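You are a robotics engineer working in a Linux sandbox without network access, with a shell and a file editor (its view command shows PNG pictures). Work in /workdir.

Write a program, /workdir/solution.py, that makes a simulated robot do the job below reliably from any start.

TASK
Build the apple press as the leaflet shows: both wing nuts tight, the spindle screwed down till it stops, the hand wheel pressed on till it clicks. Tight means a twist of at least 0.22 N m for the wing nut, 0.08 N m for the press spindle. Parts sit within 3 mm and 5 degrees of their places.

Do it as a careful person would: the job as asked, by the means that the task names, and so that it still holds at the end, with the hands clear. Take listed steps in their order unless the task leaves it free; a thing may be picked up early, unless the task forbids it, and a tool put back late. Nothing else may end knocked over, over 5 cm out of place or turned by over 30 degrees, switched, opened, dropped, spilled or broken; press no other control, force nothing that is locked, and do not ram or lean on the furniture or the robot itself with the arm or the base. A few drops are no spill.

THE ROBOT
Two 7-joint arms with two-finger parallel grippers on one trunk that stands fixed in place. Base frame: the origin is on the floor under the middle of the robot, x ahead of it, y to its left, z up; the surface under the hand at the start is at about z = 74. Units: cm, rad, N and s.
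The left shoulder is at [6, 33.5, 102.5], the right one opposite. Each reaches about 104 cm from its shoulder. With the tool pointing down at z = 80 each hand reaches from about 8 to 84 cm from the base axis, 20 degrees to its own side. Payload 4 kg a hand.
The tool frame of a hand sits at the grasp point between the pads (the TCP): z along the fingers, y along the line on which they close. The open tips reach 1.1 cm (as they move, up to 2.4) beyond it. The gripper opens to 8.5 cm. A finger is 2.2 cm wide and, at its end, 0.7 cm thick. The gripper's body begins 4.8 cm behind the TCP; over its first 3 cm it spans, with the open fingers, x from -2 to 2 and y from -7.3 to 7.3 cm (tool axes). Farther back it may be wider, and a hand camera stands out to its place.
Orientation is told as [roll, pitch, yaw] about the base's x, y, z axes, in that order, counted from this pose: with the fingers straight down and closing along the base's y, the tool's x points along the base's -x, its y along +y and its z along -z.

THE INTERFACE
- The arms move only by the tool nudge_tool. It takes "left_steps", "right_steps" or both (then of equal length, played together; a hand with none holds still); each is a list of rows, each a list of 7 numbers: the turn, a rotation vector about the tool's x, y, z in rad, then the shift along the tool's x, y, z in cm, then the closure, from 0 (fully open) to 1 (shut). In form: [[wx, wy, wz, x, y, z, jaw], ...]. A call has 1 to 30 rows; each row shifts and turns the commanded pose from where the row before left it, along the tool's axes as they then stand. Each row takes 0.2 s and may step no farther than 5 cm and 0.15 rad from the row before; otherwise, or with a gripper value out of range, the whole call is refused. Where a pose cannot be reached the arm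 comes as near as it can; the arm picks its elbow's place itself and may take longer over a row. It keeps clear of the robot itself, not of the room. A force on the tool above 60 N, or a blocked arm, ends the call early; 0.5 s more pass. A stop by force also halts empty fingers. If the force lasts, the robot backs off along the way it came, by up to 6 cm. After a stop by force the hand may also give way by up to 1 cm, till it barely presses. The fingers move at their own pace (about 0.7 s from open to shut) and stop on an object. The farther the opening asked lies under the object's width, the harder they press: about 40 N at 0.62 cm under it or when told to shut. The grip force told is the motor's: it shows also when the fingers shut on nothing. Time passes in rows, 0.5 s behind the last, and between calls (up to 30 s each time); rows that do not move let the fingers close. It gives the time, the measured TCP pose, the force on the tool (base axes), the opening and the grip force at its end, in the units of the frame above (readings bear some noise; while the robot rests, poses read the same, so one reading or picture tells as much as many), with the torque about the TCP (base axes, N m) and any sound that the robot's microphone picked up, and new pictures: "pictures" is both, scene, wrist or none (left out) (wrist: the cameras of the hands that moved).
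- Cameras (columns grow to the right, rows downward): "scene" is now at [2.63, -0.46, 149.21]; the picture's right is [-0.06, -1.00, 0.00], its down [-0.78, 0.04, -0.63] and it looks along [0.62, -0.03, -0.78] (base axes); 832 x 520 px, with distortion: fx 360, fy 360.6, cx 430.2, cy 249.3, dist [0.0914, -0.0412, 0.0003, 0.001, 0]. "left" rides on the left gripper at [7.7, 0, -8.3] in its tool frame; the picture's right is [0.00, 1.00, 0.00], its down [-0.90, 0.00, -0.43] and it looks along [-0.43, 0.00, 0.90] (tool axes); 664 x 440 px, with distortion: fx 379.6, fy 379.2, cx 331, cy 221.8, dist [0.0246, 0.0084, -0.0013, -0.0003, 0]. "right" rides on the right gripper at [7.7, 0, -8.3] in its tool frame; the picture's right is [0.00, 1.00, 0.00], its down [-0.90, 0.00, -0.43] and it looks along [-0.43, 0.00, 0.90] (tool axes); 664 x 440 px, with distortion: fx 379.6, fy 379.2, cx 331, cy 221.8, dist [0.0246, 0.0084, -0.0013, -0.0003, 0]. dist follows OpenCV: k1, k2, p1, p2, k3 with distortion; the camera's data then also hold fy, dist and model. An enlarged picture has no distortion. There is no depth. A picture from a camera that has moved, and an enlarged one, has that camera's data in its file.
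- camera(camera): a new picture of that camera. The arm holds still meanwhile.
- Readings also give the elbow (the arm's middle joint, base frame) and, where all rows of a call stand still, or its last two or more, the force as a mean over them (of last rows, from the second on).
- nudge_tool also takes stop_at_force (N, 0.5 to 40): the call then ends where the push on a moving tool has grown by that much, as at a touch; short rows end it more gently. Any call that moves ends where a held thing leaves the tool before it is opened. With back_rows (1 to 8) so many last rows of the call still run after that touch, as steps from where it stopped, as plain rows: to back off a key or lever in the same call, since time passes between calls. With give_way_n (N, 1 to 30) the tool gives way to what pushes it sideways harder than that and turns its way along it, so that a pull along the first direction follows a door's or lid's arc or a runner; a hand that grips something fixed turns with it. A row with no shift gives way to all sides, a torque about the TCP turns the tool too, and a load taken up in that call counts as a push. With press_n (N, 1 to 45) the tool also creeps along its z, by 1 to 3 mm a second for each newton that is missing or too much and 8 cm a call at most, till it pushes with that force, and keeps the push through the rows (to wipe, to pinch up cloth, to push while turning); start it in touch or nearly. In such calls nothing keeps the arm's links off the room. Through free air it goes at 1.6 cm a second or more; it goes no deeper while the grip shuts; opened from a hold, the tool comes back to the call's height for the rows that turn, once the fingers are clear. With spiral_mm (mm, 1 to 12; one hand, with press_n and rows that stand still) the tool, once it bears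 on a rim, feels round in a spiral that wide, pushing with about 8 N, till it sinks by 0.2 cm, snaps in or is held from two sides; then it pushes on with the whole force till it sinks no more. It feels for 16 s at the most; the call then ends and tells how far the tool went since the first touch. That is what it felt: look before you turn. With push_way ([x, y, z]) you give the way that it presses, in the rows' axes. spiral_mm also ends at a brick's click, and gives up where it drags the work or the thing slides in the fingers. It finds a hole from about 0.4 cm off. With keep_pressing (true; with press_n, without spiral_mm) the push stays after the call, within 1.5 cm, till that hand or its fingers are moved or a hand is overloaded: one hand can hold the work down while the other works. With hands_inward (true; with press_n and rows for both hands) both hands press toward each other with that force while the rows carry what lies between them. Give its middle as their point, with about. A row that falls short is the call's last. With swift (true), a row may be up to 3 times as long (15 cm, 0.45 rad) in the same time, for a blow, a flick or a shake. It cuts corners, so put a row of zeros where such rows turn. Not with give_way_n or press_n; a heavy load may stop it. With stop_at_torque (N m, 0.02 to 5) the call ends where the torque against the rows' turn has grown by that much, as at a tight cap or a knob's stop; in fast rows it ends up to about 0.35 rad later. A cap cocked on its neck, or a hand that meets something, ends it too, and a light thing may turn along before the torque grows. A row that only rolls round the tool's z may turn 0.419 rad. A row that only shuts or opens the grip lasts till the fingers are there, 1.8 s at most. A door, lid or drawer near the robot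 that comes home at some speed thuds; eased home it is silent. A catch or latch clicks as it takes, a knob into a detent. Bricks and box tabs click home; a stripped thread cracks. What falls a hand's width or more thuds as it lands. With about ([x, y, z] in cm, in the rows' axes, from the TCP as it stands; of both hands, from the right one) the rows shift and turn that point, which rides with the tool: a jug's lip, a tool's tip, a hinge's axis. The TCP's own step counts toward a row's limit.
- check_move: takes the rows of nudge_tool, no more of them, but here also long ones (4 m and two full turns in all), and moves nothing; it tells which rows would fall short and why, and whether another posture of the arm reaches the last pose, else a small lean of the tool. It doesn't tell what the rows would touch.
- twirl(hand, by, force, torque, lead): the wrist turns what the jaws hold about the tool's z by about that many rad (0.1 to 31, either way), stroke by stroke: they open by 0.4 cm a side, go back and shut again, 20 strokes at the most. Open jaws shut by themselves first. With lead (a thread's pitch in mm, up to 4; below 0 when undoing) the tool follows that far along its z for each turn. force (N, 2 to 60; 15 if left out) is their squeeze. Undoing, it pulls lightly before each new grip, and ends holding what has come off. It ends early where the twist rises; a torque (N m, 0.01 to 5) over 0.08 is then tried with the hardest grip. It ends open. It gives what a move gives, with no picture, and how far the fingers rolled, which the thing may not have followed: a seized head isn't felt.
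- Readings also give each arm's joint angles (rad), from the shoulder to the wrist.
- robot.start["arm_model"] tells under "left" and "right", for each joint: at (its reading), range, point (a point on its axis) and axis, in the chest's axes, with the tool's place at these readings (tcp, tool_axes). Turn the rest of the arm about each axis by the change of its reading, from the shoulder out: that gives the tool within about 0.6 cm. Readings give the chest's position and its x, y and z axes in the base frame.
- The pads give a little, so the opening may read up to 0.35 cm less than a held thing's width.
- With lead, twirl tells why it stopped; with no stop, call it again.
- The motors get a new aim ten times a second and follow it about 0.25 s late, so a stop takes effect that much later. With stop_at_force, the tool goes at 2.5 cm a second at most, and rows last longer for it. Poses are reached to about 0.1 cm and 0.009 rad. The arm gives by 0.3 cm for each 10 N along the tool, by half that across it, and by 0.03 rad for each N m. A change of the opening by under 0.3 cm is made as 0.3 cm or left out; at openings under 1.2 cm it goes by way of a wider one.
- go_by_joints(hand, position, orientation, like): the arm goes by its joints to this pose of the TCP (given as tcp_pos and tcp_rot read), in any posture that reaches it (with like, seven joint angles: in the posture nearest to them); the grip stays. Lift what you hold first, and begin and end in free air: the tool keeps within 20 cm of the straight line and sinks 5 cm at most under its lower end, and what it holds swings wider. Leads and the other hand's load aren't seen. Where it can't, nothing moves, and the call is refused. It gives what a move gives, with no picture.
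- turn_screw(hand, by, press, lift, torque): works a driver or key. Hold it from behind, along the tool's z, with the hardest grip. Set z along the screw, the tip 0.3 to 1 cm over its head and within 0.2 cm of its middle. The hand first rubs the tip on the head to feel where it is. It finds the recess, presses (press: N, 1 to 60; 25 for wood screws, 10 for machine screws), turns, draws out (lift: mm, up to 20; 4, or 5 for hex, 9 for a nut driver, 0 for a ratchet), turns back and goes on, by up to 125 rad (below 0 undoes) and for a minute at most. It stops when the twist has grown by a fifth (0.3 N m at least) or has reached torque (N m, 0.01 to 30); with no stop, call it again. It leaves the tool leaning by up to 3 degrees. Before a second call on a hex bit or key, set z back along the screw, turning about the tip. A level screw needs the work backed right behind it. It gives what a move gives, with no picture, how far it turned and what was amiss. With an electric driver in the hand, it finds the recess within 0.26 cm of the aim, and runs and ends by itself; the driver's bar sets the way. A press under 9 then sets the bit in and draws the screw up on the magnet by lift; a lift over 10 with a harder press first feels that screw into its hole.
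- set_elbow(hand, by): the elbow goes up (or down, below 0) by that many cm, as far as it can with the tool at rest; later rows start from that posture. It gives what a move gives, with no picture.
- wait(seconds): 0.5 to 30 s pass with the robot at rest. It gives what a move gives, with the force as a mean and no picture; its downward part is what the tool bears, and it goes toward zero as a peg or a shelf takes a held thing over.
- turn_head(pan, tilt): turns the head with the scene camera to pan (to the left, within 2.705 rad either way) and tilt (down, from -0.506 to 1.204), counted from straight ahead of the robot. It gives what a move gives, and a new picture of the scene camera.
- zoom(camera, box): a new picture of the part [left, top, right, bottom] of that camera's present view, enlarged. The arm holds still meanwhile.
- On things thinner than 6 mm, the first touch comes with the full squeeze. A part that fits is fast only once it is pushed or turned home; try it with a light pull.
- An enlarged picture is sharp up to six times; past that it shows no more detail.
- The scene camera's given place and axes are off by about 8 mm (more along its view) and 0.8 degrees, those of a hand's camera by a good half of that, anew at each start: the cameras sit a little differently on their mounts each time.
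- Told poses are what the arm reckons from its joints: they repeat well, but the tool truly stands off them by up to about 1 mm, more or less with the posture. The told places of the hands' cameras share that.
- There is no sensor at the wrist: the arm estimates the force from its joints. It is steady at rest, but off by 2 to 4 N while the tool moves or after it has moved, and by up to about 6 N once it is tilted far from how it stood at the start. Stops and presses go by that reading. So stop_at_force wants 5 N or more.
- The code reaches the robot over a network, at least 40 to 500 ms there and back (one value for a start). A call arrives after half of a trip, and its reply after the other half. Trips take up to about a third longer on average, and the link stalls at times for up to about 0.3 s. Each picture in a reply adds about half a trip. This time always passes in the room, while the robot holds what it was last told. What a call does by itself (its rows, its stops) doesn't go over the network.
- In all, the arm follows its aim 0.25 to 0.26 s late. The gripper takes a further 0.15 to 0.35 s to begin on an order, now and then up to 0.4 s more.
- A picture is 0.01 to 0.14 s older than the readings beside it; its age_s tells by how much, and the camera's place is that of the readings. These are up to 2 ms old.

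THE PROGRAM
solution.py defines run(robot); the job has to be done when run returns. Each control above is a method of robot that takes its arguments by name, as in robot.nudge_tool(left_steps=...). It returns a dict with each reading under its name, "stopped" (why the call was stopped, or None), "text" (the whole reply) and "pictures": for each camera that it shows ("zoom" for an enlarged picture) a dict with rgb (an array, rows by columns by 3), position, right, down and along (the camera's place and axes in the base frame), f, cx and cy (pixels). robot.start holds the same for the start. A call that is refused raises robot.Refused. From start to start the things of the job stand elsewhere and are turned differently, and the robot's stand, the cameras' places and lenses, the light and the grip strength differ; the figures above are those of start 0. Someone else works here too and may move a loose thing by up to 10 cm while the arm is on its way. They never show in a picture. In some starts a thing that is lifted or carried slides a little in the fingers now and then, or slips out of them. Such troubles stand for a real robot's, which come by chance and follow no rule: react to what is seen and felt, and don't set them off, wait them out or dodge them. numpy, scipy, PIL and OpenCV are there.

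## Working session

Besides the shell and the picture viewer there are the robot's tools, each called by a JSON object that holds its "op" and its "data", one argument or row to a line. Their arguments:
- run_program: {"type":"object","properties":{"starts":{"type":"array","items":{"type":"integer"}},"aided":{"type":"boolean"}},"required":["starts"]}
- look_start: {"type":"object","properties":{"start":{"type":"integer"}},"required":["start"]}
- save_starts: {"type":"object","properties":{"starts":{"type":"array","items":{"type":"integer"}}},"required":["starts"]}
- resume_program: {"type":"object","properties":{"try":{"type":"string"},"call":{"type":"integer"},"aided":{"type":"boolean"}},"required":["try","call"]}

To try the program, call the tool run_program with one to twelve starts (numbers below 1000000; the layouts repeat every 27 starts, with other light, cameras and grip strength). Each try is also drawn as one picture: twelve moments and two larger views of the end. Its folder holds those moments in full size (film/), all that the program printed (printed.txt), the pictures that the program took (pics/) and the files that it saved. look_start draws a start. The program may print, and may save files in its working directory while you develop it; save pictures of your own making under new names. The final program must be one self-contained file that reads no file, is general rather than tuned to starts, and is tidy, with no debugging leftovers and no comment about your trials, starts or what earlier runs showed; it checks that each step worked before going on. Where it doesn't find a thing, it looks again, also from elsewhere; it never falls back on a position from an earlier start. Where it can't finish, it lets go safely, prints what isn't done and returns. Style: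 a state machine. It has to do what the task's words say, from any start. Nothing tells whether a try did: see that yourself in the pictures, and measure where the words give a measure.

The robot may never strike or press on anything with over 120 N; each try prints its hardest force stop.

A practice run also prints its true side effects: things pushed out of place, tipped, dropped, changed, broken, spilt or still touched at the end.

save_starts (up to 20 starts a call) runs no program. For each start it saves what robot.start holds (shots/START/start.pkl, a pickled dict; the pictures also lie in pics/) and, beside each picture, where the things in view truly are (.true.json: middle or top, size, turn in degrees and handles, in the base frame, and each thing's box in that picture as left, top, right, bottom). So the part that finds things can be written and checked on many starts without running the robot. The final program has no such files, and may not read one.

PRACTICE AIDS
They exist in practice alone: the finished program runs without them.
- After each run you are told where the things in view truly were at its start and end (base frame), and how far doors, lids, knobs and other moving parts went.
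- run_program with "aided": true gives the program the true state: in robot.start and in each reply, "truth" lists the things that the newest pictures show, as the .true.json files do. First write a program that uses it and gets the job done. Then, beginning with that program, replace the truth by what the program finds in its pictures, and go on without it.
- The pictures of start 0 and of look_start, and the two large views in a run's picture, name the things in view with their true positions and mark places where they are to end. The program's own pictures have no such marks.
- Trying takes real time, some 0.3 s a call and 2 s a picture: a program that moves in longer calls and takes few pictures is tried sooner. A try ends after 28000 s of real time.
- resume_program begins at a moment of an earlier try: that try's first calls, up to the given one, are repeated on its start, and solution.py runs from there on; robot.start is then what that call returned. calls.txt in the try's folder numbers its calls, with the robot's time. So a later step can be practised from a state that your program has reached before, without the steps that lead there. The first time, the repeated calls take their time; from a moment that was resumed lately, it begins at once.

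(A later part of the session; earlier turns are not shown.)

View /workdir/runs/001_start0/pics/001_zoom.png

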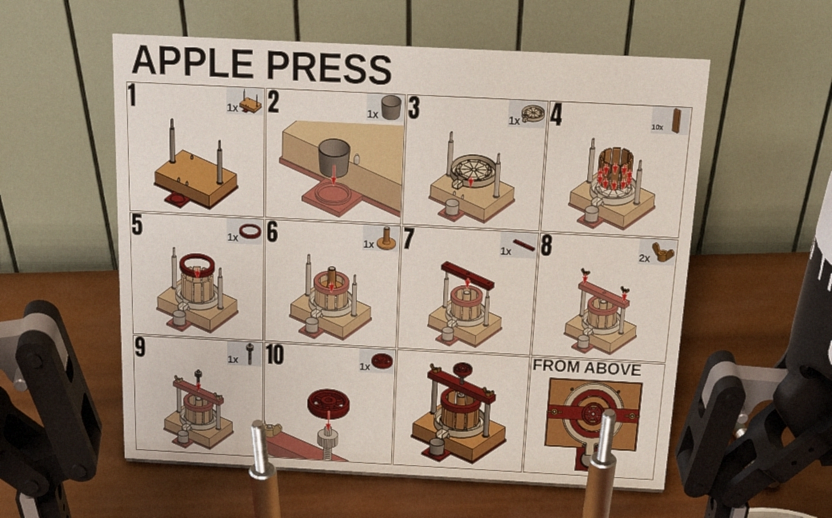

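View /workdir/runs/001_start0/pics/002_zoom.png

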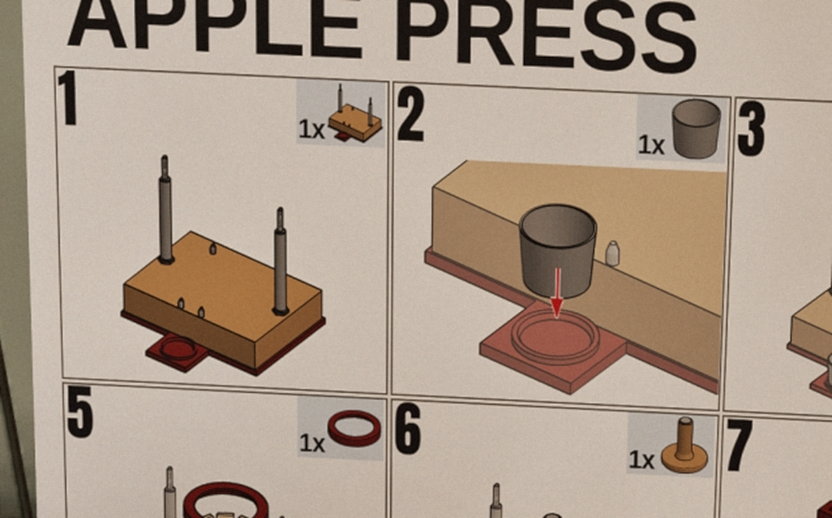

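View /workdir/runs/001_start0/film.png

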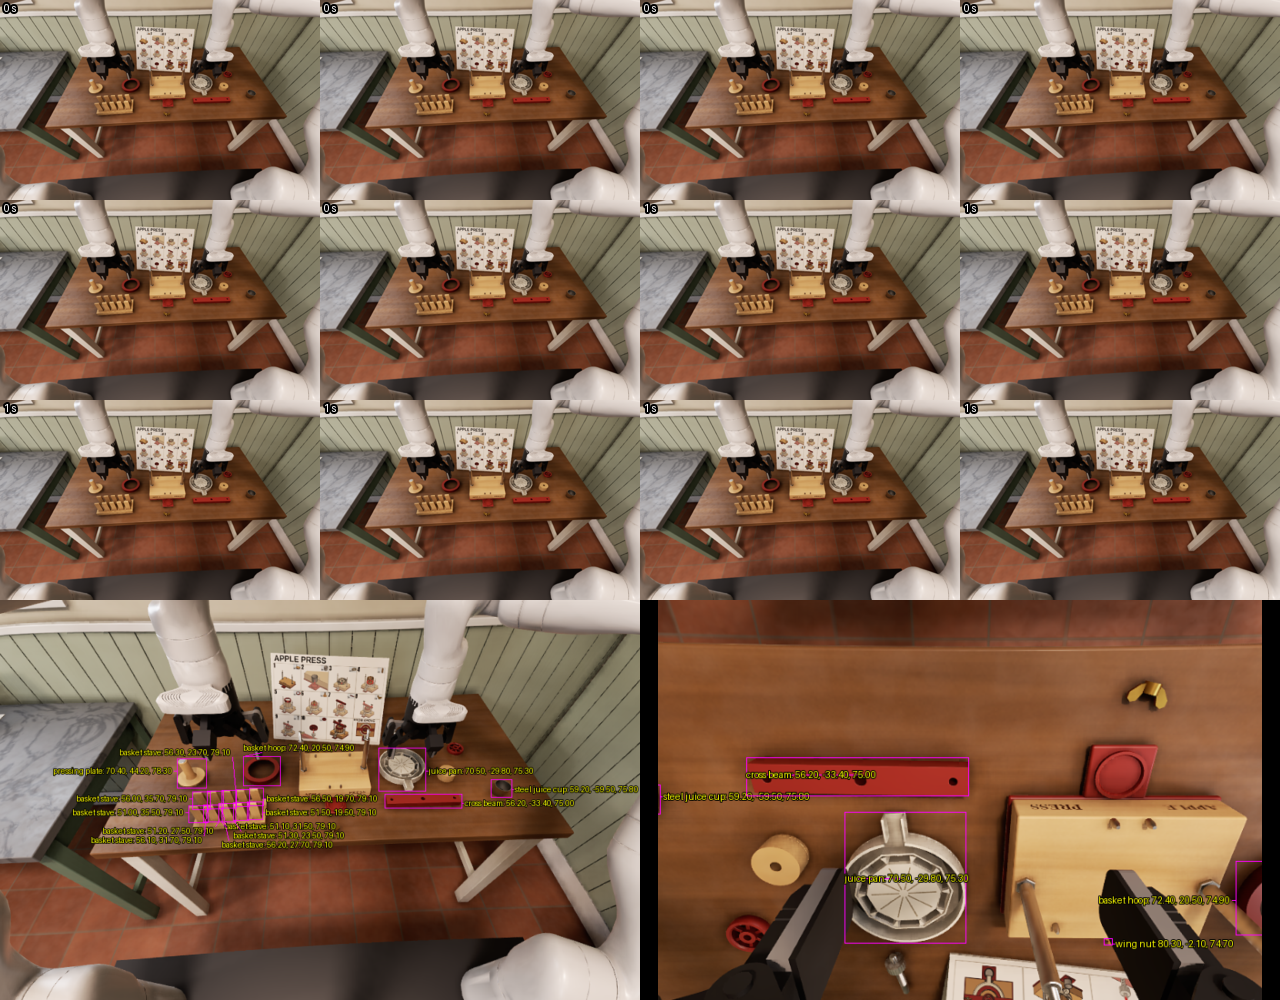

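View /workdir/runs/001_start0/pics/003_zoom.png

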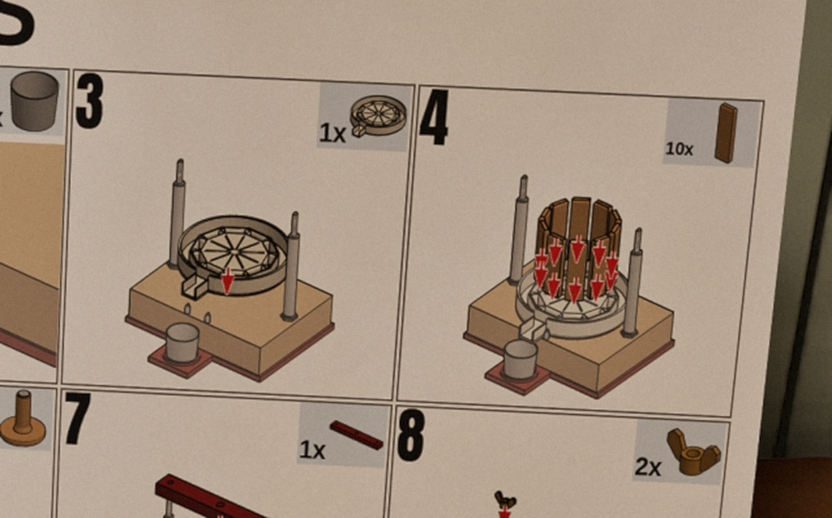

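View /workdir/runs/001_start0/pics/004_zoom.png

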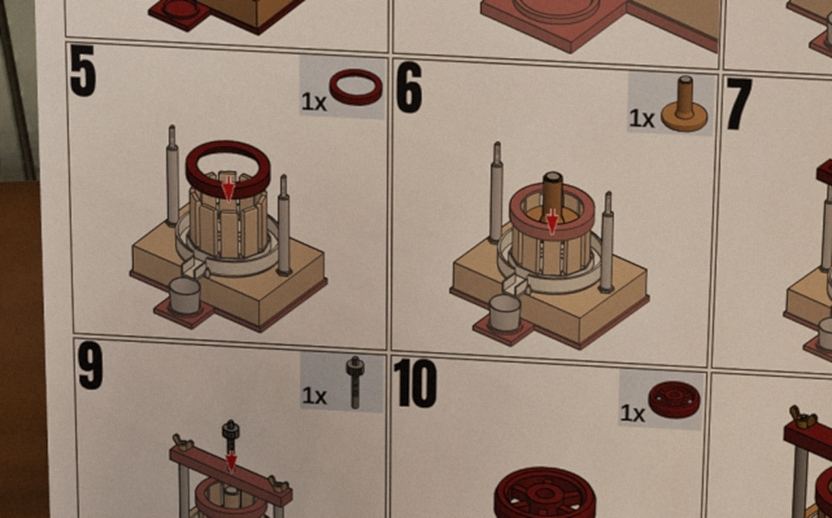

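View /workdir/runs/001_start0/pics/006_zoom.png

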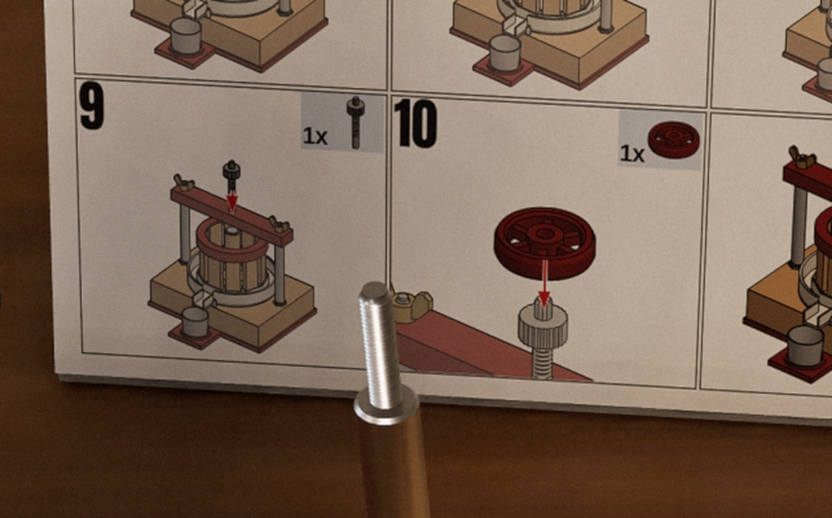

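View /workdir/runs/001_start0/pics/007_zoom.png

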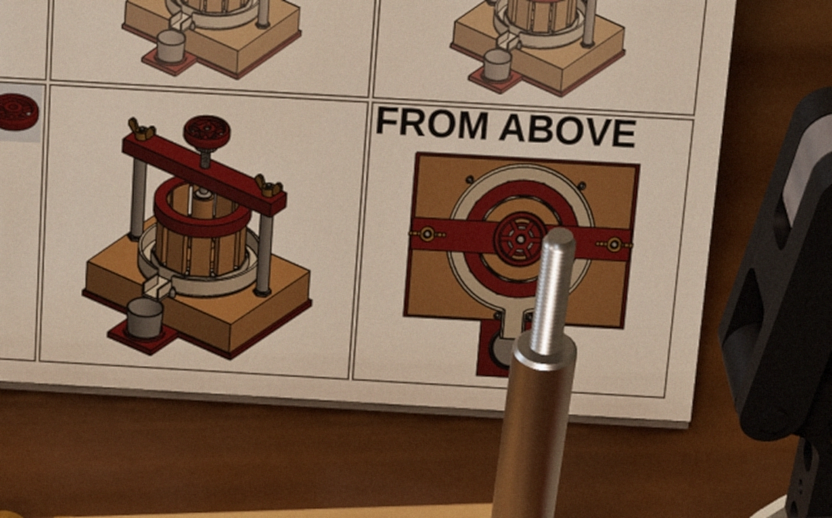

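View /workdir/runs/001_start0/pics/008_zoom.png

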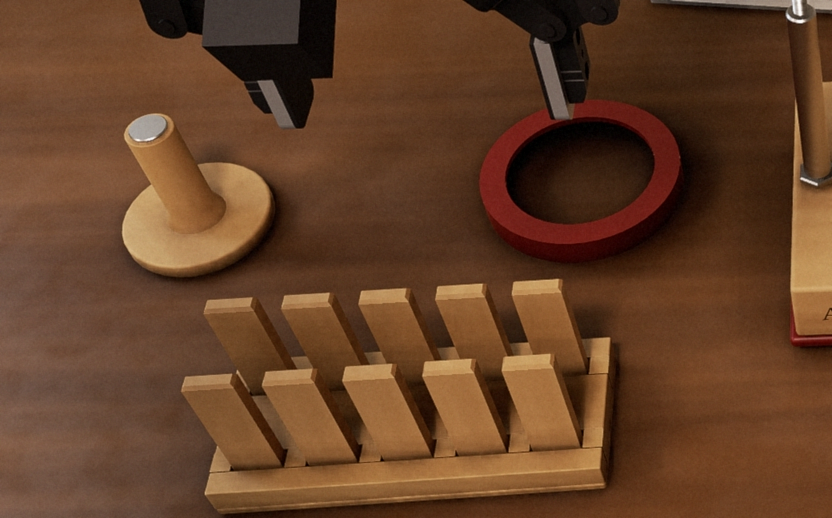

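View /workdir/runs/001_start0/pics/009_zoom.png

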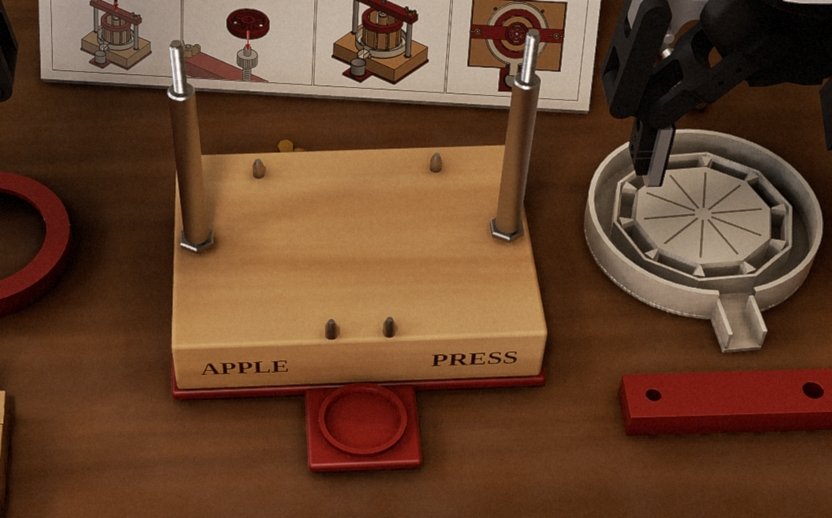

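View /workdir/runs/001_start0/pics/010_zoom.png

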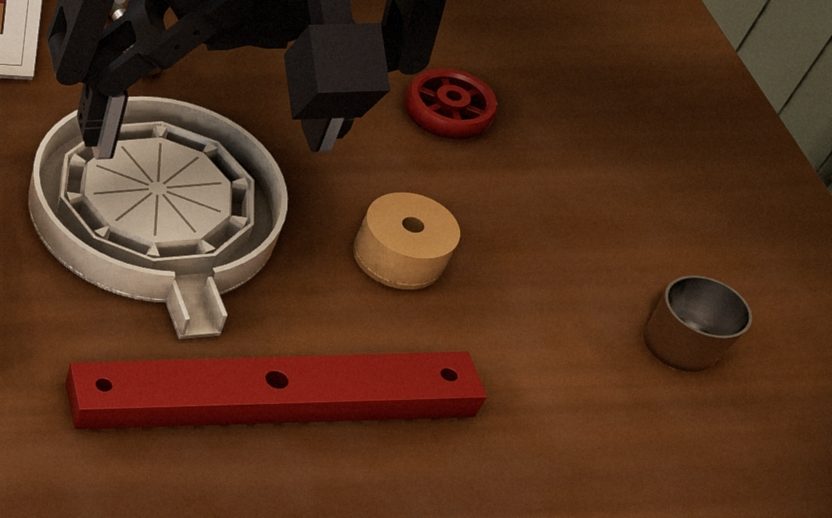

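```bash
cd /workdir; mkdir -p tmp; cat > montage.py <<'EOF'
import sys, numpy as np
from PIL import Image, ImageDraw
def montage(files, out, cols=3, crop=None, scale=1.0, labels=None):
    ims=[]
    for i,f in enumerate(files):
        im=Image.open(f).convert('RGB') if isinstance(f,str) else Image.fromarray(f)
        if crop: im=im.crop(crop)
        if scale!=1: im=im.resize((int(im.width*scale),int(im.height*scale)),Image.LANCZOS)
        d=ImageDraw.Draw(im); d.text((3,3),labels[i] if labels else (f[-28:] if isinstance(f,str) else str(i)),fill=(255,255,0))
        ims.append(im)
    w=max(i.width for i in ims); h=max(i.height for i in ims)
    rows=(len(ims)+cols-1)//cols
    M=Image.new('RGB',(w*cols,h*rows))
    for i,im in enumerate(ims): M.paste(im,((i%cols)*w,(i//cols)*h))
    M.save(out)
if __name__=='__main__':
    montage(sys.argv[4:],sys.argv[1],int(sys.argv[2]),None,float(sys.argv[3]))
EOF
python3 -c "
from montage import *
montage([f'shots/{i}/pics/000_scene.png' for i in range(6)],'tmp/m1.png',2,(60,20,800,380))
montage([f'shots/{i}/pics/000_scene.png' for i in range(6,14)],'tmp/m2.png',2,(60,20,800,380))
"
python3 - <<'EOF'
import json,glob
for i in range(14):
    seen={}
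    for c in ['scene','left','right']:
        for t in json.load(open(f'shots/{i}/pics/000_{c}.true.json'))['things']:
            seen[(t['name'],tuple(t['centre']))]=t
    print('start',i)
    ns=0
    for k,t in seen.items():
        if 'stave' in k[0]:
            ns+=1
            if ns not in (1,10): continue
        print('   ',t['name'],t['centre'],t['size'],t['yaw'],t['tilt'],t['foot_top_z'])
EOF
```

```text
start 0
    steel juice cup [59.2, -59.5, 75.8] [4.8, 4.8, 3.6] 124.0 0 [74.0, 77.6]
    juice pan [70.5, -29.8, 75.3] [16.0, 18.8, 2.6] -86.0 0 [74.0, 76.6]
    basket stave [51.0, 35.5, 79.1] [2.6, 0.9, 9.0] -88.0 0 [74.6, 83.6]
    basket stave [56.5, 19.7, 79.1] [2.6, 0.9, 9.0] -88.0 0 [74.6, 83.6]
    basket hoop [72.4, 20.5, 74.9] [12.4, 12.4, 1.8] -164.0 0 [74.0, 75.8]
    pressing plate [70.4, 44.2, 78.3] [8.9, 8.9, 8.7] 41.0 0 [74.0, 82.7]
    cross beam [56.2, -33.4, 75.0] [23.6, 3.4, 2.0] 89.0 0 [74.0, 76.0]
    wing nut [80.3, -2.1, 74.7] [4.0, 1.5, 2.2] 66.0 90 [74.0, 75.5]
start 1
    steel juice cup [71.0, -45.8, 75.8] [4.8, 4.8, 3.6] -87.0 0 [74.0, 77.6]
    juice pan [74.0, -21.1, 75.3] [16.0, 18.8, 2.6] -96.0 0 [74.0, 76.6]
    basket stave [52.0, 46.2, 79.1] [2.6, 0.9, 9.0] -89.0 0 [74.6, 83.6]
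    basket stave [57.4, 30.3, 79.1] [2.6, 0.9, 9.0] -89.0 0 [74.6, 83.6]
    basket hoop [70.5, 27.5, 74.9] [12.4, 12.4, 1.8] 114.0 0 [74.0, 75.8]
    pressing plate [71.9, 45.7, 78.3] [8.9, 8.9, 8.7] -104.0 0 [74.0, 82.7]
    cross beam [53.6, -20.1, 75.0] [23.6, 3.4, 2.0] 126.0 0 [74.0, 76.0]
    wing nut [47.2, 0.9, 74.7] [4.0, 1.5, 2.2] 121.0 90 [74.0, 75.5]
start 2
    steel juice cup [54.3, -47.6, 75.8] [4.8, 4.8, 3.6] 10.0 0 [74.0, 77.6]
    juice pan [71.0, -23.9, 75.3] [16.0, 18.8, 2.6] -90.0 0 [74.0, 76.6]
    basket stave [50.0, 34.3, 79.1] [2.6, 0.9, 9.0] -73.0 0 [74.6, 83.6]
    basket stave [59.4, 20.4, 79.1] [2.6, 0.9, 9.0] -73.0 0 [74.6, 83.6]
    basket hoop [74.9, 22.0, 74.9] [12.4, 12.4, 1.8] -93.0 0 [74.0, 75.8]
    pressing plate [86.0, 42.0, 78.3] [8.9, 8.9, 8.7] 107.0 0 [74.0, 82.7]
    cross beam [50.4, -31.0, 75.0] [23.6, 3.4, 2.0] -87.0 0 [74.0, 76.0]
    wing nut [59.7, -39.9, 74.7] [4.0, 1.5, 2.2] -135.0 90 [74.0, 75.5]
start 3
    steel juice cup [59.5, -41.0, 75.8] [4.8, 4.8, 3.6] -164.0 0 [74.0, 77.6]
    juice pan [75.4, -21.4, 75.3] [16.0, 18.8, 2.6] -90.0 0 [74.0, 76.6]
    basket stave [52.2, 42.8, 79.1] [2.6, 0.9, 9.0] -83.0 0 [74.6, 83.6]
    basket stave [59.2, 27.6, 79.1] [2.6, 0.9, 9.0] -83.0 0 [74.6, 83.6]
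    basket hoop [71.0, 25.8, 74.9] [12.4, 12.4, 1.8] 84.0 0 [74.0, 75.8]
    pressing plate [81.9, 43.3, 78.3] [8.9, 8.9, 8.7] -59.0 0 [74.0, 82.7]
    cross beam [53.5, -13.7, 75.0] [23.6, 3.4, 2.0] 94.0 0 [74.0, 76.0]
    wing nut [60.4, -12.6, 74.7] [4.0, 1.5, 2.2] 170.0 90 [74.0, 75.5]
start 4
    steel juice cup [68.4, -46.3, 75.8] [4.8, 4.8, 3.6] 23.0 0 [74.0, 77.6]
    juice pan [71.7, -20.1, 75.3] [16.0, 18.8, 2.6] -78.0 0 [74.0, 76.6]
    basket stave [54.3, 43.0, 79.1] [2.6, 0.9, 9.0] -89.0 0 [74.6, 83.6]
    basket stave [59.6, 27.1, 79.1] [2.6, 0.9, 9.0] -89.0 0 [74.6, 83.6]
    basket hoop [73.9, 26.1, 74.9] [12.4, 12.4, 1.8] 80.0 0 [74.0, 75.8]
    pressing plate [72.1, 44.9, 78.3] [8.9, 8.9, 8.7] -130.0 0 [74.0, 82.7]
    cross beam [54.2, -21.9, 75.0] [23.6, 3.4, 2.0] -86.0 0 [74.0, 76.0]
    wing nut [82.8, 1.1, 74.7] [4.0, 1.5, 2.2] 54.0 90 [74.0, 75.5]
start 5
    steel juice cup [62.5, -43.8, 75.8] [4.8, 4.8, 3.6] 31.0 0 [74.0, 77.6]
    juice pan [74.2, -13.2, 75.3] [16.0, 18.8, 2.6] 91.0 0 [74.0, 76.6]
    basket stave [55.1, 46.1, 79.1] [2.6, 0.9, 9.0] -115.0 0 [74.6, 83.6]
    basket stave [52.8, 29.5, 79.1] [2.6, 0.9, 9.0] -115.0 0 [74.6, 83.6]
    basket hoop [73.0, 37.0, 74.9] [12.4, 12.4, 1.8] 168.0 0 [74.0, 75.8]
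    pressing plate [71.2, 56.4, 78.3] [8.9, 8.9, 8.7] -128.0 0 [74.0, 82.7]
    cross beam [48.5, -16.6, 75.0] [23.6, 3.4, 2.0] -86.0 0 [74.0, 76.0]
    wing nut [65.7, -37.2, 74.7] [4.0, 1.5, 2.2] -2.0 90 [74.0, 75.5]
start 6
    steel juice cup [75.2, -28.3, 75.8] [4.8, 4.8, 3.6] 11.0 0 [74.0, 77.6]
    juice pan [65.6, -13.5, 75.3] [16.0, 18.8, 2.6] -102.0 0 [74.0, 76.6]
    basket stave [50.7, 49.0, 79.1] [2.6, 0.9, 9.0] -59.0 0 [74.6, 83.6]
    basket stave [63.2, 38.0, 79.1] [2.6, 0.9, 9.0] -59.0 0 [74.6, 83.6]
    basket hoop [80.8, 33.2, 74.9] [12.4, 12.4, 1.8] -102.0 0 [74.0, 75.8]
    pressing plate [78.6, 50.6, 78.3] [8.9, 8.9, 8.7] -42.0 0 [74.0, 82.7]
    cross beam [59.0, -42.2, 75.0] [23.6, 3.4, 2.0] 171.0 0 [74.0, 76.0]
    wing nut [48.0, 4.4, 74.7] [4.0, 1.5, 2.2] -179.0 90 [74.0, 75.5]
start 7
    steel juice cup [49.6, -32.2, 75.8] [4.8, 4.8, 3.6] -2.0 0 [74.0, 77.6]
    juice pan [92.1, -25.0, 75.3] [16.0, 18.8, 2.6] 168.0 0 [74.0, 76.6]
    basket stave [58.2, 49.7, 79.1] [2.6, 0.9, 9.0] -92.0 0 [74.6, 83.6]
    basket stave [62.7, 33.5, 79.1] [2.6, 0.9, 9.0] -92.0 0 [74.6, 83.6]
    basket hoop [78.9, 47.8, 74.9] [12.4, 12.4, 1.8] -43.0 0 [74.0, 75.8]
    pressing plate [55.7, 61.4, 78.3] [8.9, 8.9, 8.7] -36.0 0 [74.0, 82.7]
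    cross beam [51.3, -10.7, 75.0] [23.6, 3.4, 2.0] -69.0 0 [74.0, 76.0]
    wing nut [71.4, -1.7, 74.7] [4.0, 1.5, 2.2] 100.0 90 [74.0, 75.5]
start 8
    steel juice cup [64.1, -52.5, 75.8] [4.8, 4.8, 3.6] 102.0 0 [74.0, 77.6]
    juice pan [74.4, -27.8, 75.3] [16.0, 18.8, 2.6] -87.0 0 [74.0, 76.6]
    basket stave [52.4, 29.0, 79.1] [2.6, 0.9, 9.0] -98.0 0 [74.6, 83.6]
    basket stave [55.0, 12.4, 79.1] [2.6, 0.9, 9.0] -98.0 0 [74.6, 83.6]
    basket hoop [70.3, 20.0, 74.9] [12.4, 12.4, 1.8] 99.0 0 [74.0, 75.8]
    pressing plate [61.4, 39.0, 78.3] [8.9, 8.9, 8.7] 108.0 0 [74.0, 82.7]
    cross beam [45.2, -29.4, 75.0] [23.6, 3.4, 2.0] 90.0 0 [74.0, 76.0]
    wing nut [43.3, 8.2, 74.7] [4.0, 1.5, 2.2] 108.0 90 [74.0, 75.5]
start 9
    steel juice cup [86.6, -24.8, 75.8] [4.8, 4.8, 3.6] -158.0 0 [74.0, 77.6]
    juice pan [71.6, -12.8, 75.3] [16.0, 18.8, 2.6] -89.0 0 [74.0, 76.6]
    basket stave [49.1, 43.1, 79.1] [2.6, 0.9, 9.0] -97.0 0 [74.6, 83.6]
    basket stave [52.1, 26.6, 79.1] [2.6, 0.9, 9.0] -97.0 0 [74.6, 83.6]
    basket hoop [67.3, 30.2, 74.9] [12.4, 12.4, 1.8] -7.0 0 [74.0, 75.8]
    pressing plate [67.5, 47.0, 78.3] [8.9, 8.9, 8.7] -23.0 0 [74.0, 82.7]
    cross beam [46.5, -20.8, 75.0] [23.6, 3.4, 2.0] -89.0 0 [74.0, 76.0]
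    wing nut [48.1, -2.5, 74.7] [4.0, 1.5, 2.2] 20.0 90 [74.0, 75.5]
start 10
    steel juice cup [70.2, -33.4, 75.8] [4.8, 4.8, 3.6] 42.0 0 [74.0, 77.6]
    juice pan [71.2, -8.5, 75.3] [16.0, 18.8, 2.6] -88.0 0 [74.0, 76.6]
    basket stave [57.5, 49.8, 79.1] [2.6, 0.9, 9.0] -89.0 0 [74.6, 83.6]
    basket stave [62.8, 33.9, 79.1] [2.6, 0.9, 9.0] -89.0 0 [74.6, 83.6]
    basket hoop [76.7, 43.0, 74.9] [12.4, 12.4, 1.8] -92.0 0 [74.0, 75.8]
    pressing plate [77.5, 59.0, 78.3] [8.9, 8.9, 8.7] -39.0 0 [74.0, 82.7]
    cross beam [48.2, -21.4, 75.0] [23.6, 3.4, 2.0] -95.0 0 [74.0, 76.0]
    wing nut [81.5, 5.6, 74.7] [4.0, 1.5, 2.2] 26.0 90 [74.0, 75.5]
start 11
    steel juice cup [52.3, -36.7, 75.8] [4.8, 4.8, 3.6] 77.0 0 [74.0, 77.6]
    juice pan [73.1, -12.5, 75.3] [16.0, 18.8, 2.6] -94.0 0 [74.0, 76.6]
    basket stave [52.8, 50.8, 79.1] [2.6, 0.9, 9.0] -89.0 0 [74.6, 83.6]
    basket stave [58.1, 34.9, 79.1] [2.6, 0.9, 9.0] -89.0 0 [74.6, 83.6]
    basket hoop [78.0, 30.6, 74.9] [12.4, 12.4, 1.8] -96.0 0 [74.0, 75.8]
    pressing plate [75.5, 49.3, 78.3] [8.9, 8.9, 8.7] -149.0 0 [74.0, 82.7]
    cross beam [48.4, -17.1, 75.0] [23.6, 3.4, 2.0] 99.0 0 [74.0, 76.0]
    wing nut [57.5, -21.9, 74.7] [4.0, 1.5, 2.2] 168.0 90 [74.0, 75.5]
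start 12
    steel juice cup [69.2, -52.2, 75.8] [4.8, 4.8, 3.6] -180.0 0 [74.0, 77.6]
    juice pan [74.4, -29.1, 75.3] [16.0, 18.8, 2.6] 179.0 0 [74.0, 76.6]
    basket stave [53.6, 30.1, 79.1] [2.6, 0.9, 9.0] -104.0 0 [74.6, 83.6]
    basket stave [54.7, 13.4, 79.1] [2.6, 0.9, 9.0] -104.0 0 [74.6, 83.6]
    basket hoop [72.6, 18.8, 74.9] [12.4, 12.4, 1.8] -92.0 0 [74.0, 75.8]
    pressing plate [76.8, 34.4, 78.3] [8.9, 8.9, 8.7] 143.0 0 [74.0, 82.7]
    cross beam [47.1, -37.2, 75.0] [23.6, 3.4, 2.0] 82.0 0 [74.0, 76.0]
    wing nut [47.5, 3.2, 74.7] [4.0, 1.5, 2.2] -143.0 90 [74.0, 75.5]
start 13
    steel juice cup [58.3, -27.5, 75.8] [4.8, 4.8, 3.6] -136.0 0 [74.0, 77.6]
    juice pan [72.2, -14.1, 75.3] [16.0, 18.8, 2.6] -92.0 0 [74.0, 76.6]
    basket stave [53.0, 42.3, 79.1] [2.6, 0.9, 9.0] -92.0 0 [74.6, 83.6]
    basket stave [57.4, 26.1, 79.1] [2.6, 0.9, 9.0] -92.0 0 [74.6, 83.6]
    basket hoop [71.1, 35.7, 74.9] [12.4, 12.4, 1.8] 92.0 0 [74.0, 75.8]
    pressing plate [74.6, 54.8, 78.3] [8.9, 8.9, 8.7] -111.0 0 [74.0, 82.7]
    cross beam [48.4, -16.0, 75.0] [23.6, 3.4, 2.0] -93.0 0 [74.0, 76.0]
    wing nut [70.9, -37.7, 74.7] [4.0, 1.5, 2.2] 64.0 90 [74.0, 75.5]
```

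View /workdir/tmp/m1.png

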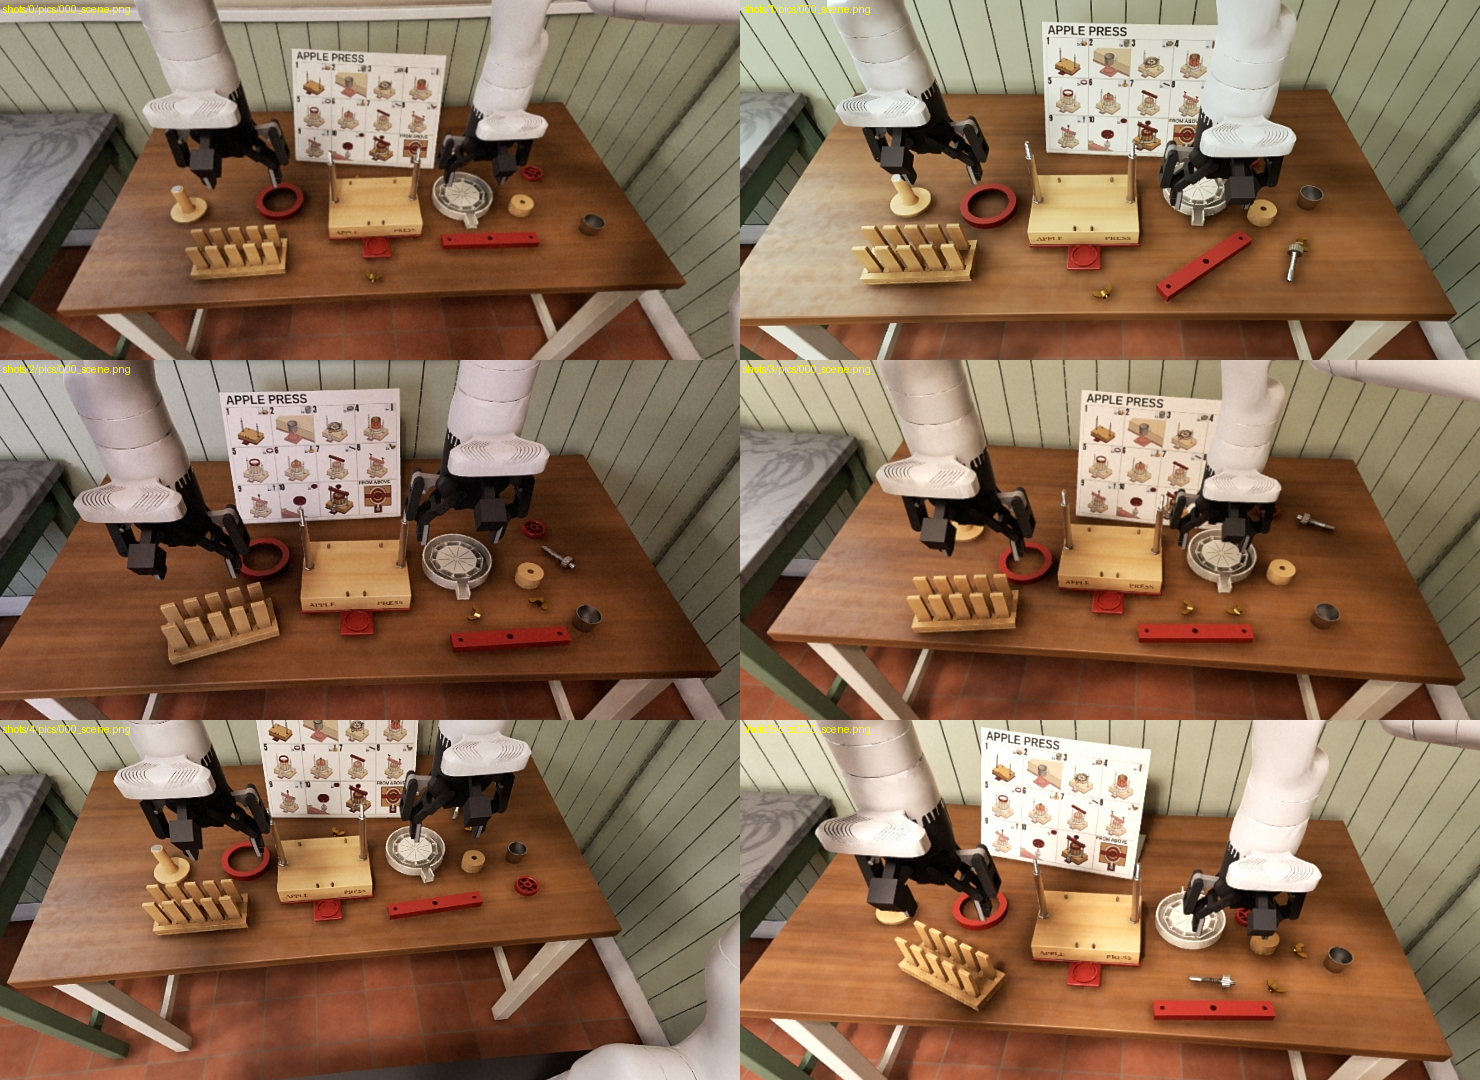

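View /workdir/tmp/m2.png

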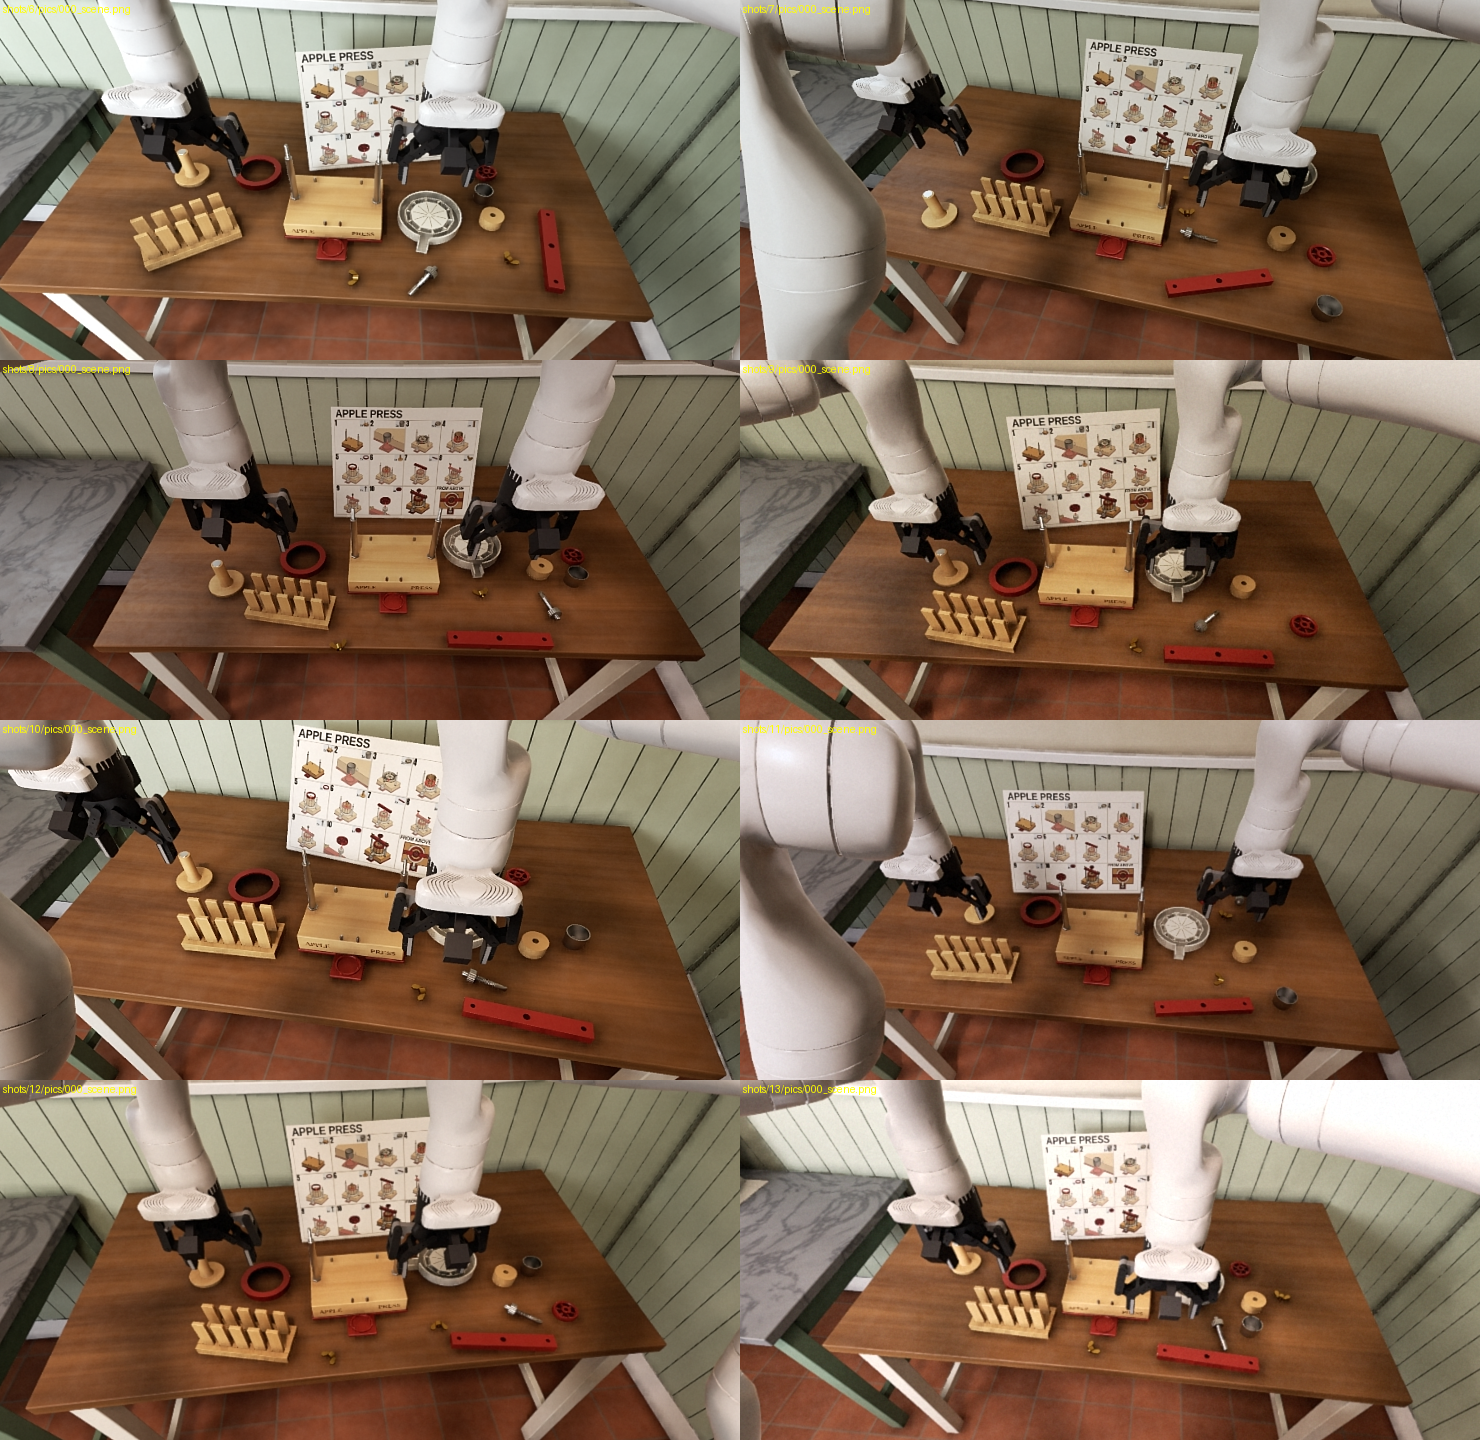

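```bash
cd /workdir; head -c 2500 runs/001_start0/printed.txt; echo; python3 - <<'EOF'
import pickle
for i in range(14):
    s=pickle.load(open(f'shots/{i}/start.pkl','rb'))
    print(i,s['left_tcp_pos'],s['left_tcp_rot'],s['right_tcp_pos'],s['right_tcp_rot'],s['chest position'], s['head pan, tilt'], s['pictures']['scene']['position'],s['pictures']['scene']['f'],s['pictures']['left']['f'],s['pictures']['left']['rgb'].shape)
    print('    ',s['left_joint angles'],s['right_joint angles'])
EOF
```

```text
{'stopped': None, 'text': 'clock: 0.0\nleft_tcp_pos: [43.06, 16.19, 110.65]\nleft_tcp_rot: [0.0, -0.002, 0.002]\nleft_contact_force: [0.0, 0.0, 0.0]\nleft_torque: [0.0, 0.0, 0.0]\nleft_finger_gap: 8.52\nleft_grip_force: 0.1\nleft_joint angles: [-0.049, 0.283, -0.653, 1.393, 0.171, 1.522, 2.55]\nleft_elbow: [17.31, 34.2, 142.99]\nright_tcp_pos: [49.77, -21.87, 102.82]\nright_tcp_rot: [0.002, -0.002, 0.0]\nright_contact_force: [0.0, 0.0, 0.0]\nright_torque: [0.0, 0.0, 0.0]\nright_finger_gap: 8.52\nright_grip_force: 0.0\nright_joint angles: [-0.394, 0.571, -1.084, 1.45, 0.504, 1.419, 2.445]\nright_elbow: [26.22, -42.4, 138.19]\nchest position: [-0.02, 0.01, 102.49]\nchest axes: [[1.0, 0.0004, 0.0], [-0.0004, 1.0, 0.0], [0.0, 0.0, 1.0]]\nhead pan, tilt: [-0.056, 0.895]', 'clock': 0.0, 'left_tcp_pos': [43.06, 16.19, 110.65], 'left_tcp_rot': [0.0, -0.002, 0.002], 'left_contact_force': [0.0, 0.0, 0.0], 'left_torque': [0.0, 0.0, 0.0], 'left_finger_gap': 8.52, 'left_grip_force': 0.1, 'left_joint angles': [-0.049, 0.283, -0.653, 1.393, 0.171, 1.522, 2.55], 'left_elbow': [17.31, 34.2, 142.99], 'right_tcp_pos': [49.77, -21.87, 102.82], 'right_tcp_rot': [0.002, -0.002, 0.0], 'right_contact_force': [0.0, 0.0, 0.0], 'right_torque': [0.0, 0.0, 0.0], 'right_finger_gap': 8.52, 'right_grip_force':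 0.0, 'right_joint angles': [-0.394, 0.571, -1.084, 1.45, 0.504, 1.419, 2.445], 'right_elbow': [26.22, -42.4, 138.19], 'chest position': [-0.02, 0.01, 102.49], 'chest axes': [[1.0, 0.0004, 0.0], [-0.0004, 1.0, 0.0], [0.0, 0.0, 1.0]], 'head pan, tilt': [-0.056, 0.895], 'truth': [{'name': 'steel juice cup', 'centre': [59.2, -59.5, 75.8], 'size': [4.8, 4.8, 3.6], 'yaw': 124.0, 'tilt': 0, 'foot_top_z': [74.0, 77.6]}, {'name': 'juice pan', 'centre': [70.5, -29.8, 75.3], 'size': [16.0, 18.8, 2.6], 'yaw': -86.0, 'tilt': 0, 'foot_top_z': [74.0, 76.6]}, {'name': 'basket stave', 'centre': [51.0, 35.5, 79.1], 'size': [2.6, 0.9, 9.0], 'yaw': -88.0, 'tilt': 0, 'foot_top_z': [74.6, 83.6]}, {'name': 'basket stave', 'centre': [51.1, 31.5, 79.1], 'size': [2.6, 0.9, 9.0], 'yaw': -88.0, 'tilt': 0, 'foot_top_z': [74.6, 83.6]}, {'name': 'basket stave', 'centre': [51.2, 27.5, 79.1], 'size': [2.6, 0.9, 9.0], 'yaw': -88.0, 'tilt': 0, 'foot_top_z': [74.6, 83.6]}, {'name': 'basket stave', 'centre': [51.3, 23.5, 79.1], 'size': [2.6, 0.9, 9.0], 'yaw': -88.0, 'tilt': 0, 'foot_top_z': [74.6, 83.6]}, {'name': 'basket stave', 'centre': [51.5, 19.5, 79.1], 'size': [2.6, 0.9, 9.0], 'yaw': -88.0, 'tilt': 0, 'foot_top
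0 [43.06, 16.19, 110.65] [0.0, -0.002, 0.002] [49.77, -21.87, 102.82] [0.002, -0.002, 0.0] [-0.02, 0.01, 102.49] [-0.056, 0.895] [  2.63  -0.46 149.21] 360.0 379.6 (440, 664, 3)
     [-0.049, 0.283, -0.653, 1.393, 0.171, 1.522, 2.55] [-0.394, 0.571, -1.084, 1.45, 0.504, 1.419, 2.445]
1 [48.99, 23.49, 104.79] [-0.002, -0.002, -0.004] [43.64, -14.6, 104.92] [0.0, -0.001, 0.002] [0.0, 0.01, 102.49] [-0.003, 0.887] [ 2.6900e+00 -3.0000e-02  1.4928e+02] 424.1 379.6 (440, 664, 3)
     [-0.093, 0.356, -0.443, 1.454, 0.152, 1.363, 2.789] [-0.033, 0.344, -0.682, 1.513, 0.22, 1.361, 2.477]
2 [41.27, 20.23, 107.68] [0.002, -0.002, -0.002] [43.88, -13.72, 110.32] [0.002, 0.002, 0.0] [0.0, -0.0, 102.48] [-0.033, 0.86] [  2.84  -0.28 149.49] 425.8 379.6 (440, 664, 3)
     [0.014, 0.178, -0.401, 1.578, 0.072, 1.4, 2.721] [0.044, 0.325, -0.616, 1.344, 0.185, 1.529, 2.501]
3 [41.19, 20.39, 109.62] [0.0, 0.0, 0.002] [52.88, -12.42, 101.89] [0.0, 0.0, 0.0] [-0.01, -0.01, 102.48] [0.068, 0.883] [  2.69   0.57 149.3 ] 420.5 379.6 (440, 664, 3)
     [-0.161, 0.194, -0.616, 1.52, 0.112, 1.464, 2.681] [0.119, 0.562, -0.522, 1.255, 0.274, 1.393, 2.52]
4 [42.74, 16.99, 108.81] [0.002, 0.0, -0.002] [43.05, -16.13, 109.11] [0.0, 0.0, 0.0] [0.01, -0.0, 102.48] [-0.106, 1.059] [  1.46  -0.75 147.95] 356.0 379.6 (440, 664, 3)
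     [0.049, 0.246, -0.473, 1.468, 0.113, 1.454, 2.621] [-0.176, 0.332, -0.853, 1.431, 0.248, 1.491, 2.473]
5 [39.12, 24.22, 110.54] [0.0, 0.0, 0.002] [44.02, -13.31, 104.43] [0.002, 0.0, 0.0] [0.01, 0.01, 102.48] [0.066, 0.894] [  2.63   0.54 149.21] 425.0 379.6 (440, 664, 3)
     [-0.396, 0.117, -0.737, 1.576, 0.079, 1.478, 2.798] [0.024, 0.363, -0.644, 1.496, 0.22, 1.354, 2.457]
6 [47.06, 27.25, 107.31] [0.0, -0.002, 0.002] [45.17, -8.49, 109.22] [0.0, 0.002, 0.0] [0.01, -0.0, 102.48] [0.063, 0.888] [  2.66   0.53 149.26] 378.6 379.6 (440, 664, 3)
     [2.4, -0.778, 1.408, 1.508, 0.778, 1.728, 2.239] [0.337, 0.384, -0.344, 1.253, 0.126, 1.525, 2.477]
7 [53.59, 49.15, 101.25] [0.0, 0.0, 0.0] [45.51, -6.84, 106.58] [0.0, -0.002, -0.002] [-0.0, -0.01, 102.48] [0.227, 0.902] [  2.38   1.83 149.15] 365.8 379.6 (440, 664, 3)
     [0.154, 0.574, 0.846, 1.344, -0.424, 1.408, -2.463] [0.407, 0.412, -0.279, 1.29, 0.112, 1.454, 2.463]
8 [41.93, 18.93, 109.63] [0.0, 0.0, 0.002] [41.42, -19.96, 108.91] [0.0, 0.0, 0.0] [-0.0, 0.02, 102.46] [-0.002, 0.916] [ 2.5000e+00 -2.0000e-02  1.4903e+02] 355.8 379.6 (440, 664, 3)
     [-0.023, 0.209, -0.497, 1.489, 0.099, 1.47, 2.665] [-0.529, 0.379, -1.255, 1.522, 0.36, 1.501, 2.412]
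9 [49.18, 31.71, 100.55] [0.0, 0.0, 0.0] [45.24, -8.28, 104.83] [0.0, 0.0, 0.0] [0.0, 0.0, 102.49] [0.052, 0.885] [  2.69   0.43 149.29] 372.8 379.6 (440, 664, 3)
     [-0.738, 0.717, -1.391, 1.564, 0.709, 1.457, 2.45] [0.342, 0.401, -0.335, 1.372, 0.131, 1.391, 2.466]
10 [49.26, 44.15, 106.83] [0.0, 0.0, 0.0] [37.52, -2.72, 106.3] [0.002, 0.0, 0.0] [-0.03, 0.02, 102.47] [0.161, 0.895] [  2.52   1.32 149.21] 415.1 379.6 (440, 664, 3)
     [0.426, 0.457, 1.086, 1.412, -0.401, 1.508, -2.501] [0.705, 0.309, -0.08, 1.433, 0.024, 1.4, 2.356]
11 [50.59, 37.08, 100.45] [0.0, -0.001, -0.002] [51.6, -17.08, 104.16] [0.002, 0.002, -0.002] [0.0, -0.01, 102.48] [0.103, 0.874] [  2.73   0.86 149.38] 343.4 379.6 (440, 664, 3)
     [0.569, 0.494, 1.028, 1.567, -0.433, 1.325, -2.627] [-0.117, 0.538, -0.782, 1.306, 0.37, 1.445, 2.503]
12 [51.01, 18.89, 103.72] [0.0, 0.0, 0.002] [43.31, -15.44, 106.0] [0.0, 0.0, 0.0] [-0.0, 0.01, 102.48] [-0.131, 0.89] [  2.6   -1.07 149.25] 372.1 379.6 (440, 664, 3)
     [-0.159, 0.506, -0.763, 1.361, 0.346, 1.408, 2.545] [-0.087, 0.332, -0.731, 1.503, 0.223, 1.391, 2.485]
13 [45.02, 30.46, 105.63] [-0.002, -0.002, 0.0] [37.55, -2.13, 106.56] [0.0, 0.0, 0.0] [-0.0, -0.01, 102.49] [0.101, 0.906] [  2.53   0.83 149.11] 340.3 379.6 (440, 664, 3)
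     [-0.805, 0.508, -1.356, 1.571, 0.497, 1.464, 2.564] [0.74, 0.319, -0.045, 1.41, 0.014, 1.414, 2.356]
```

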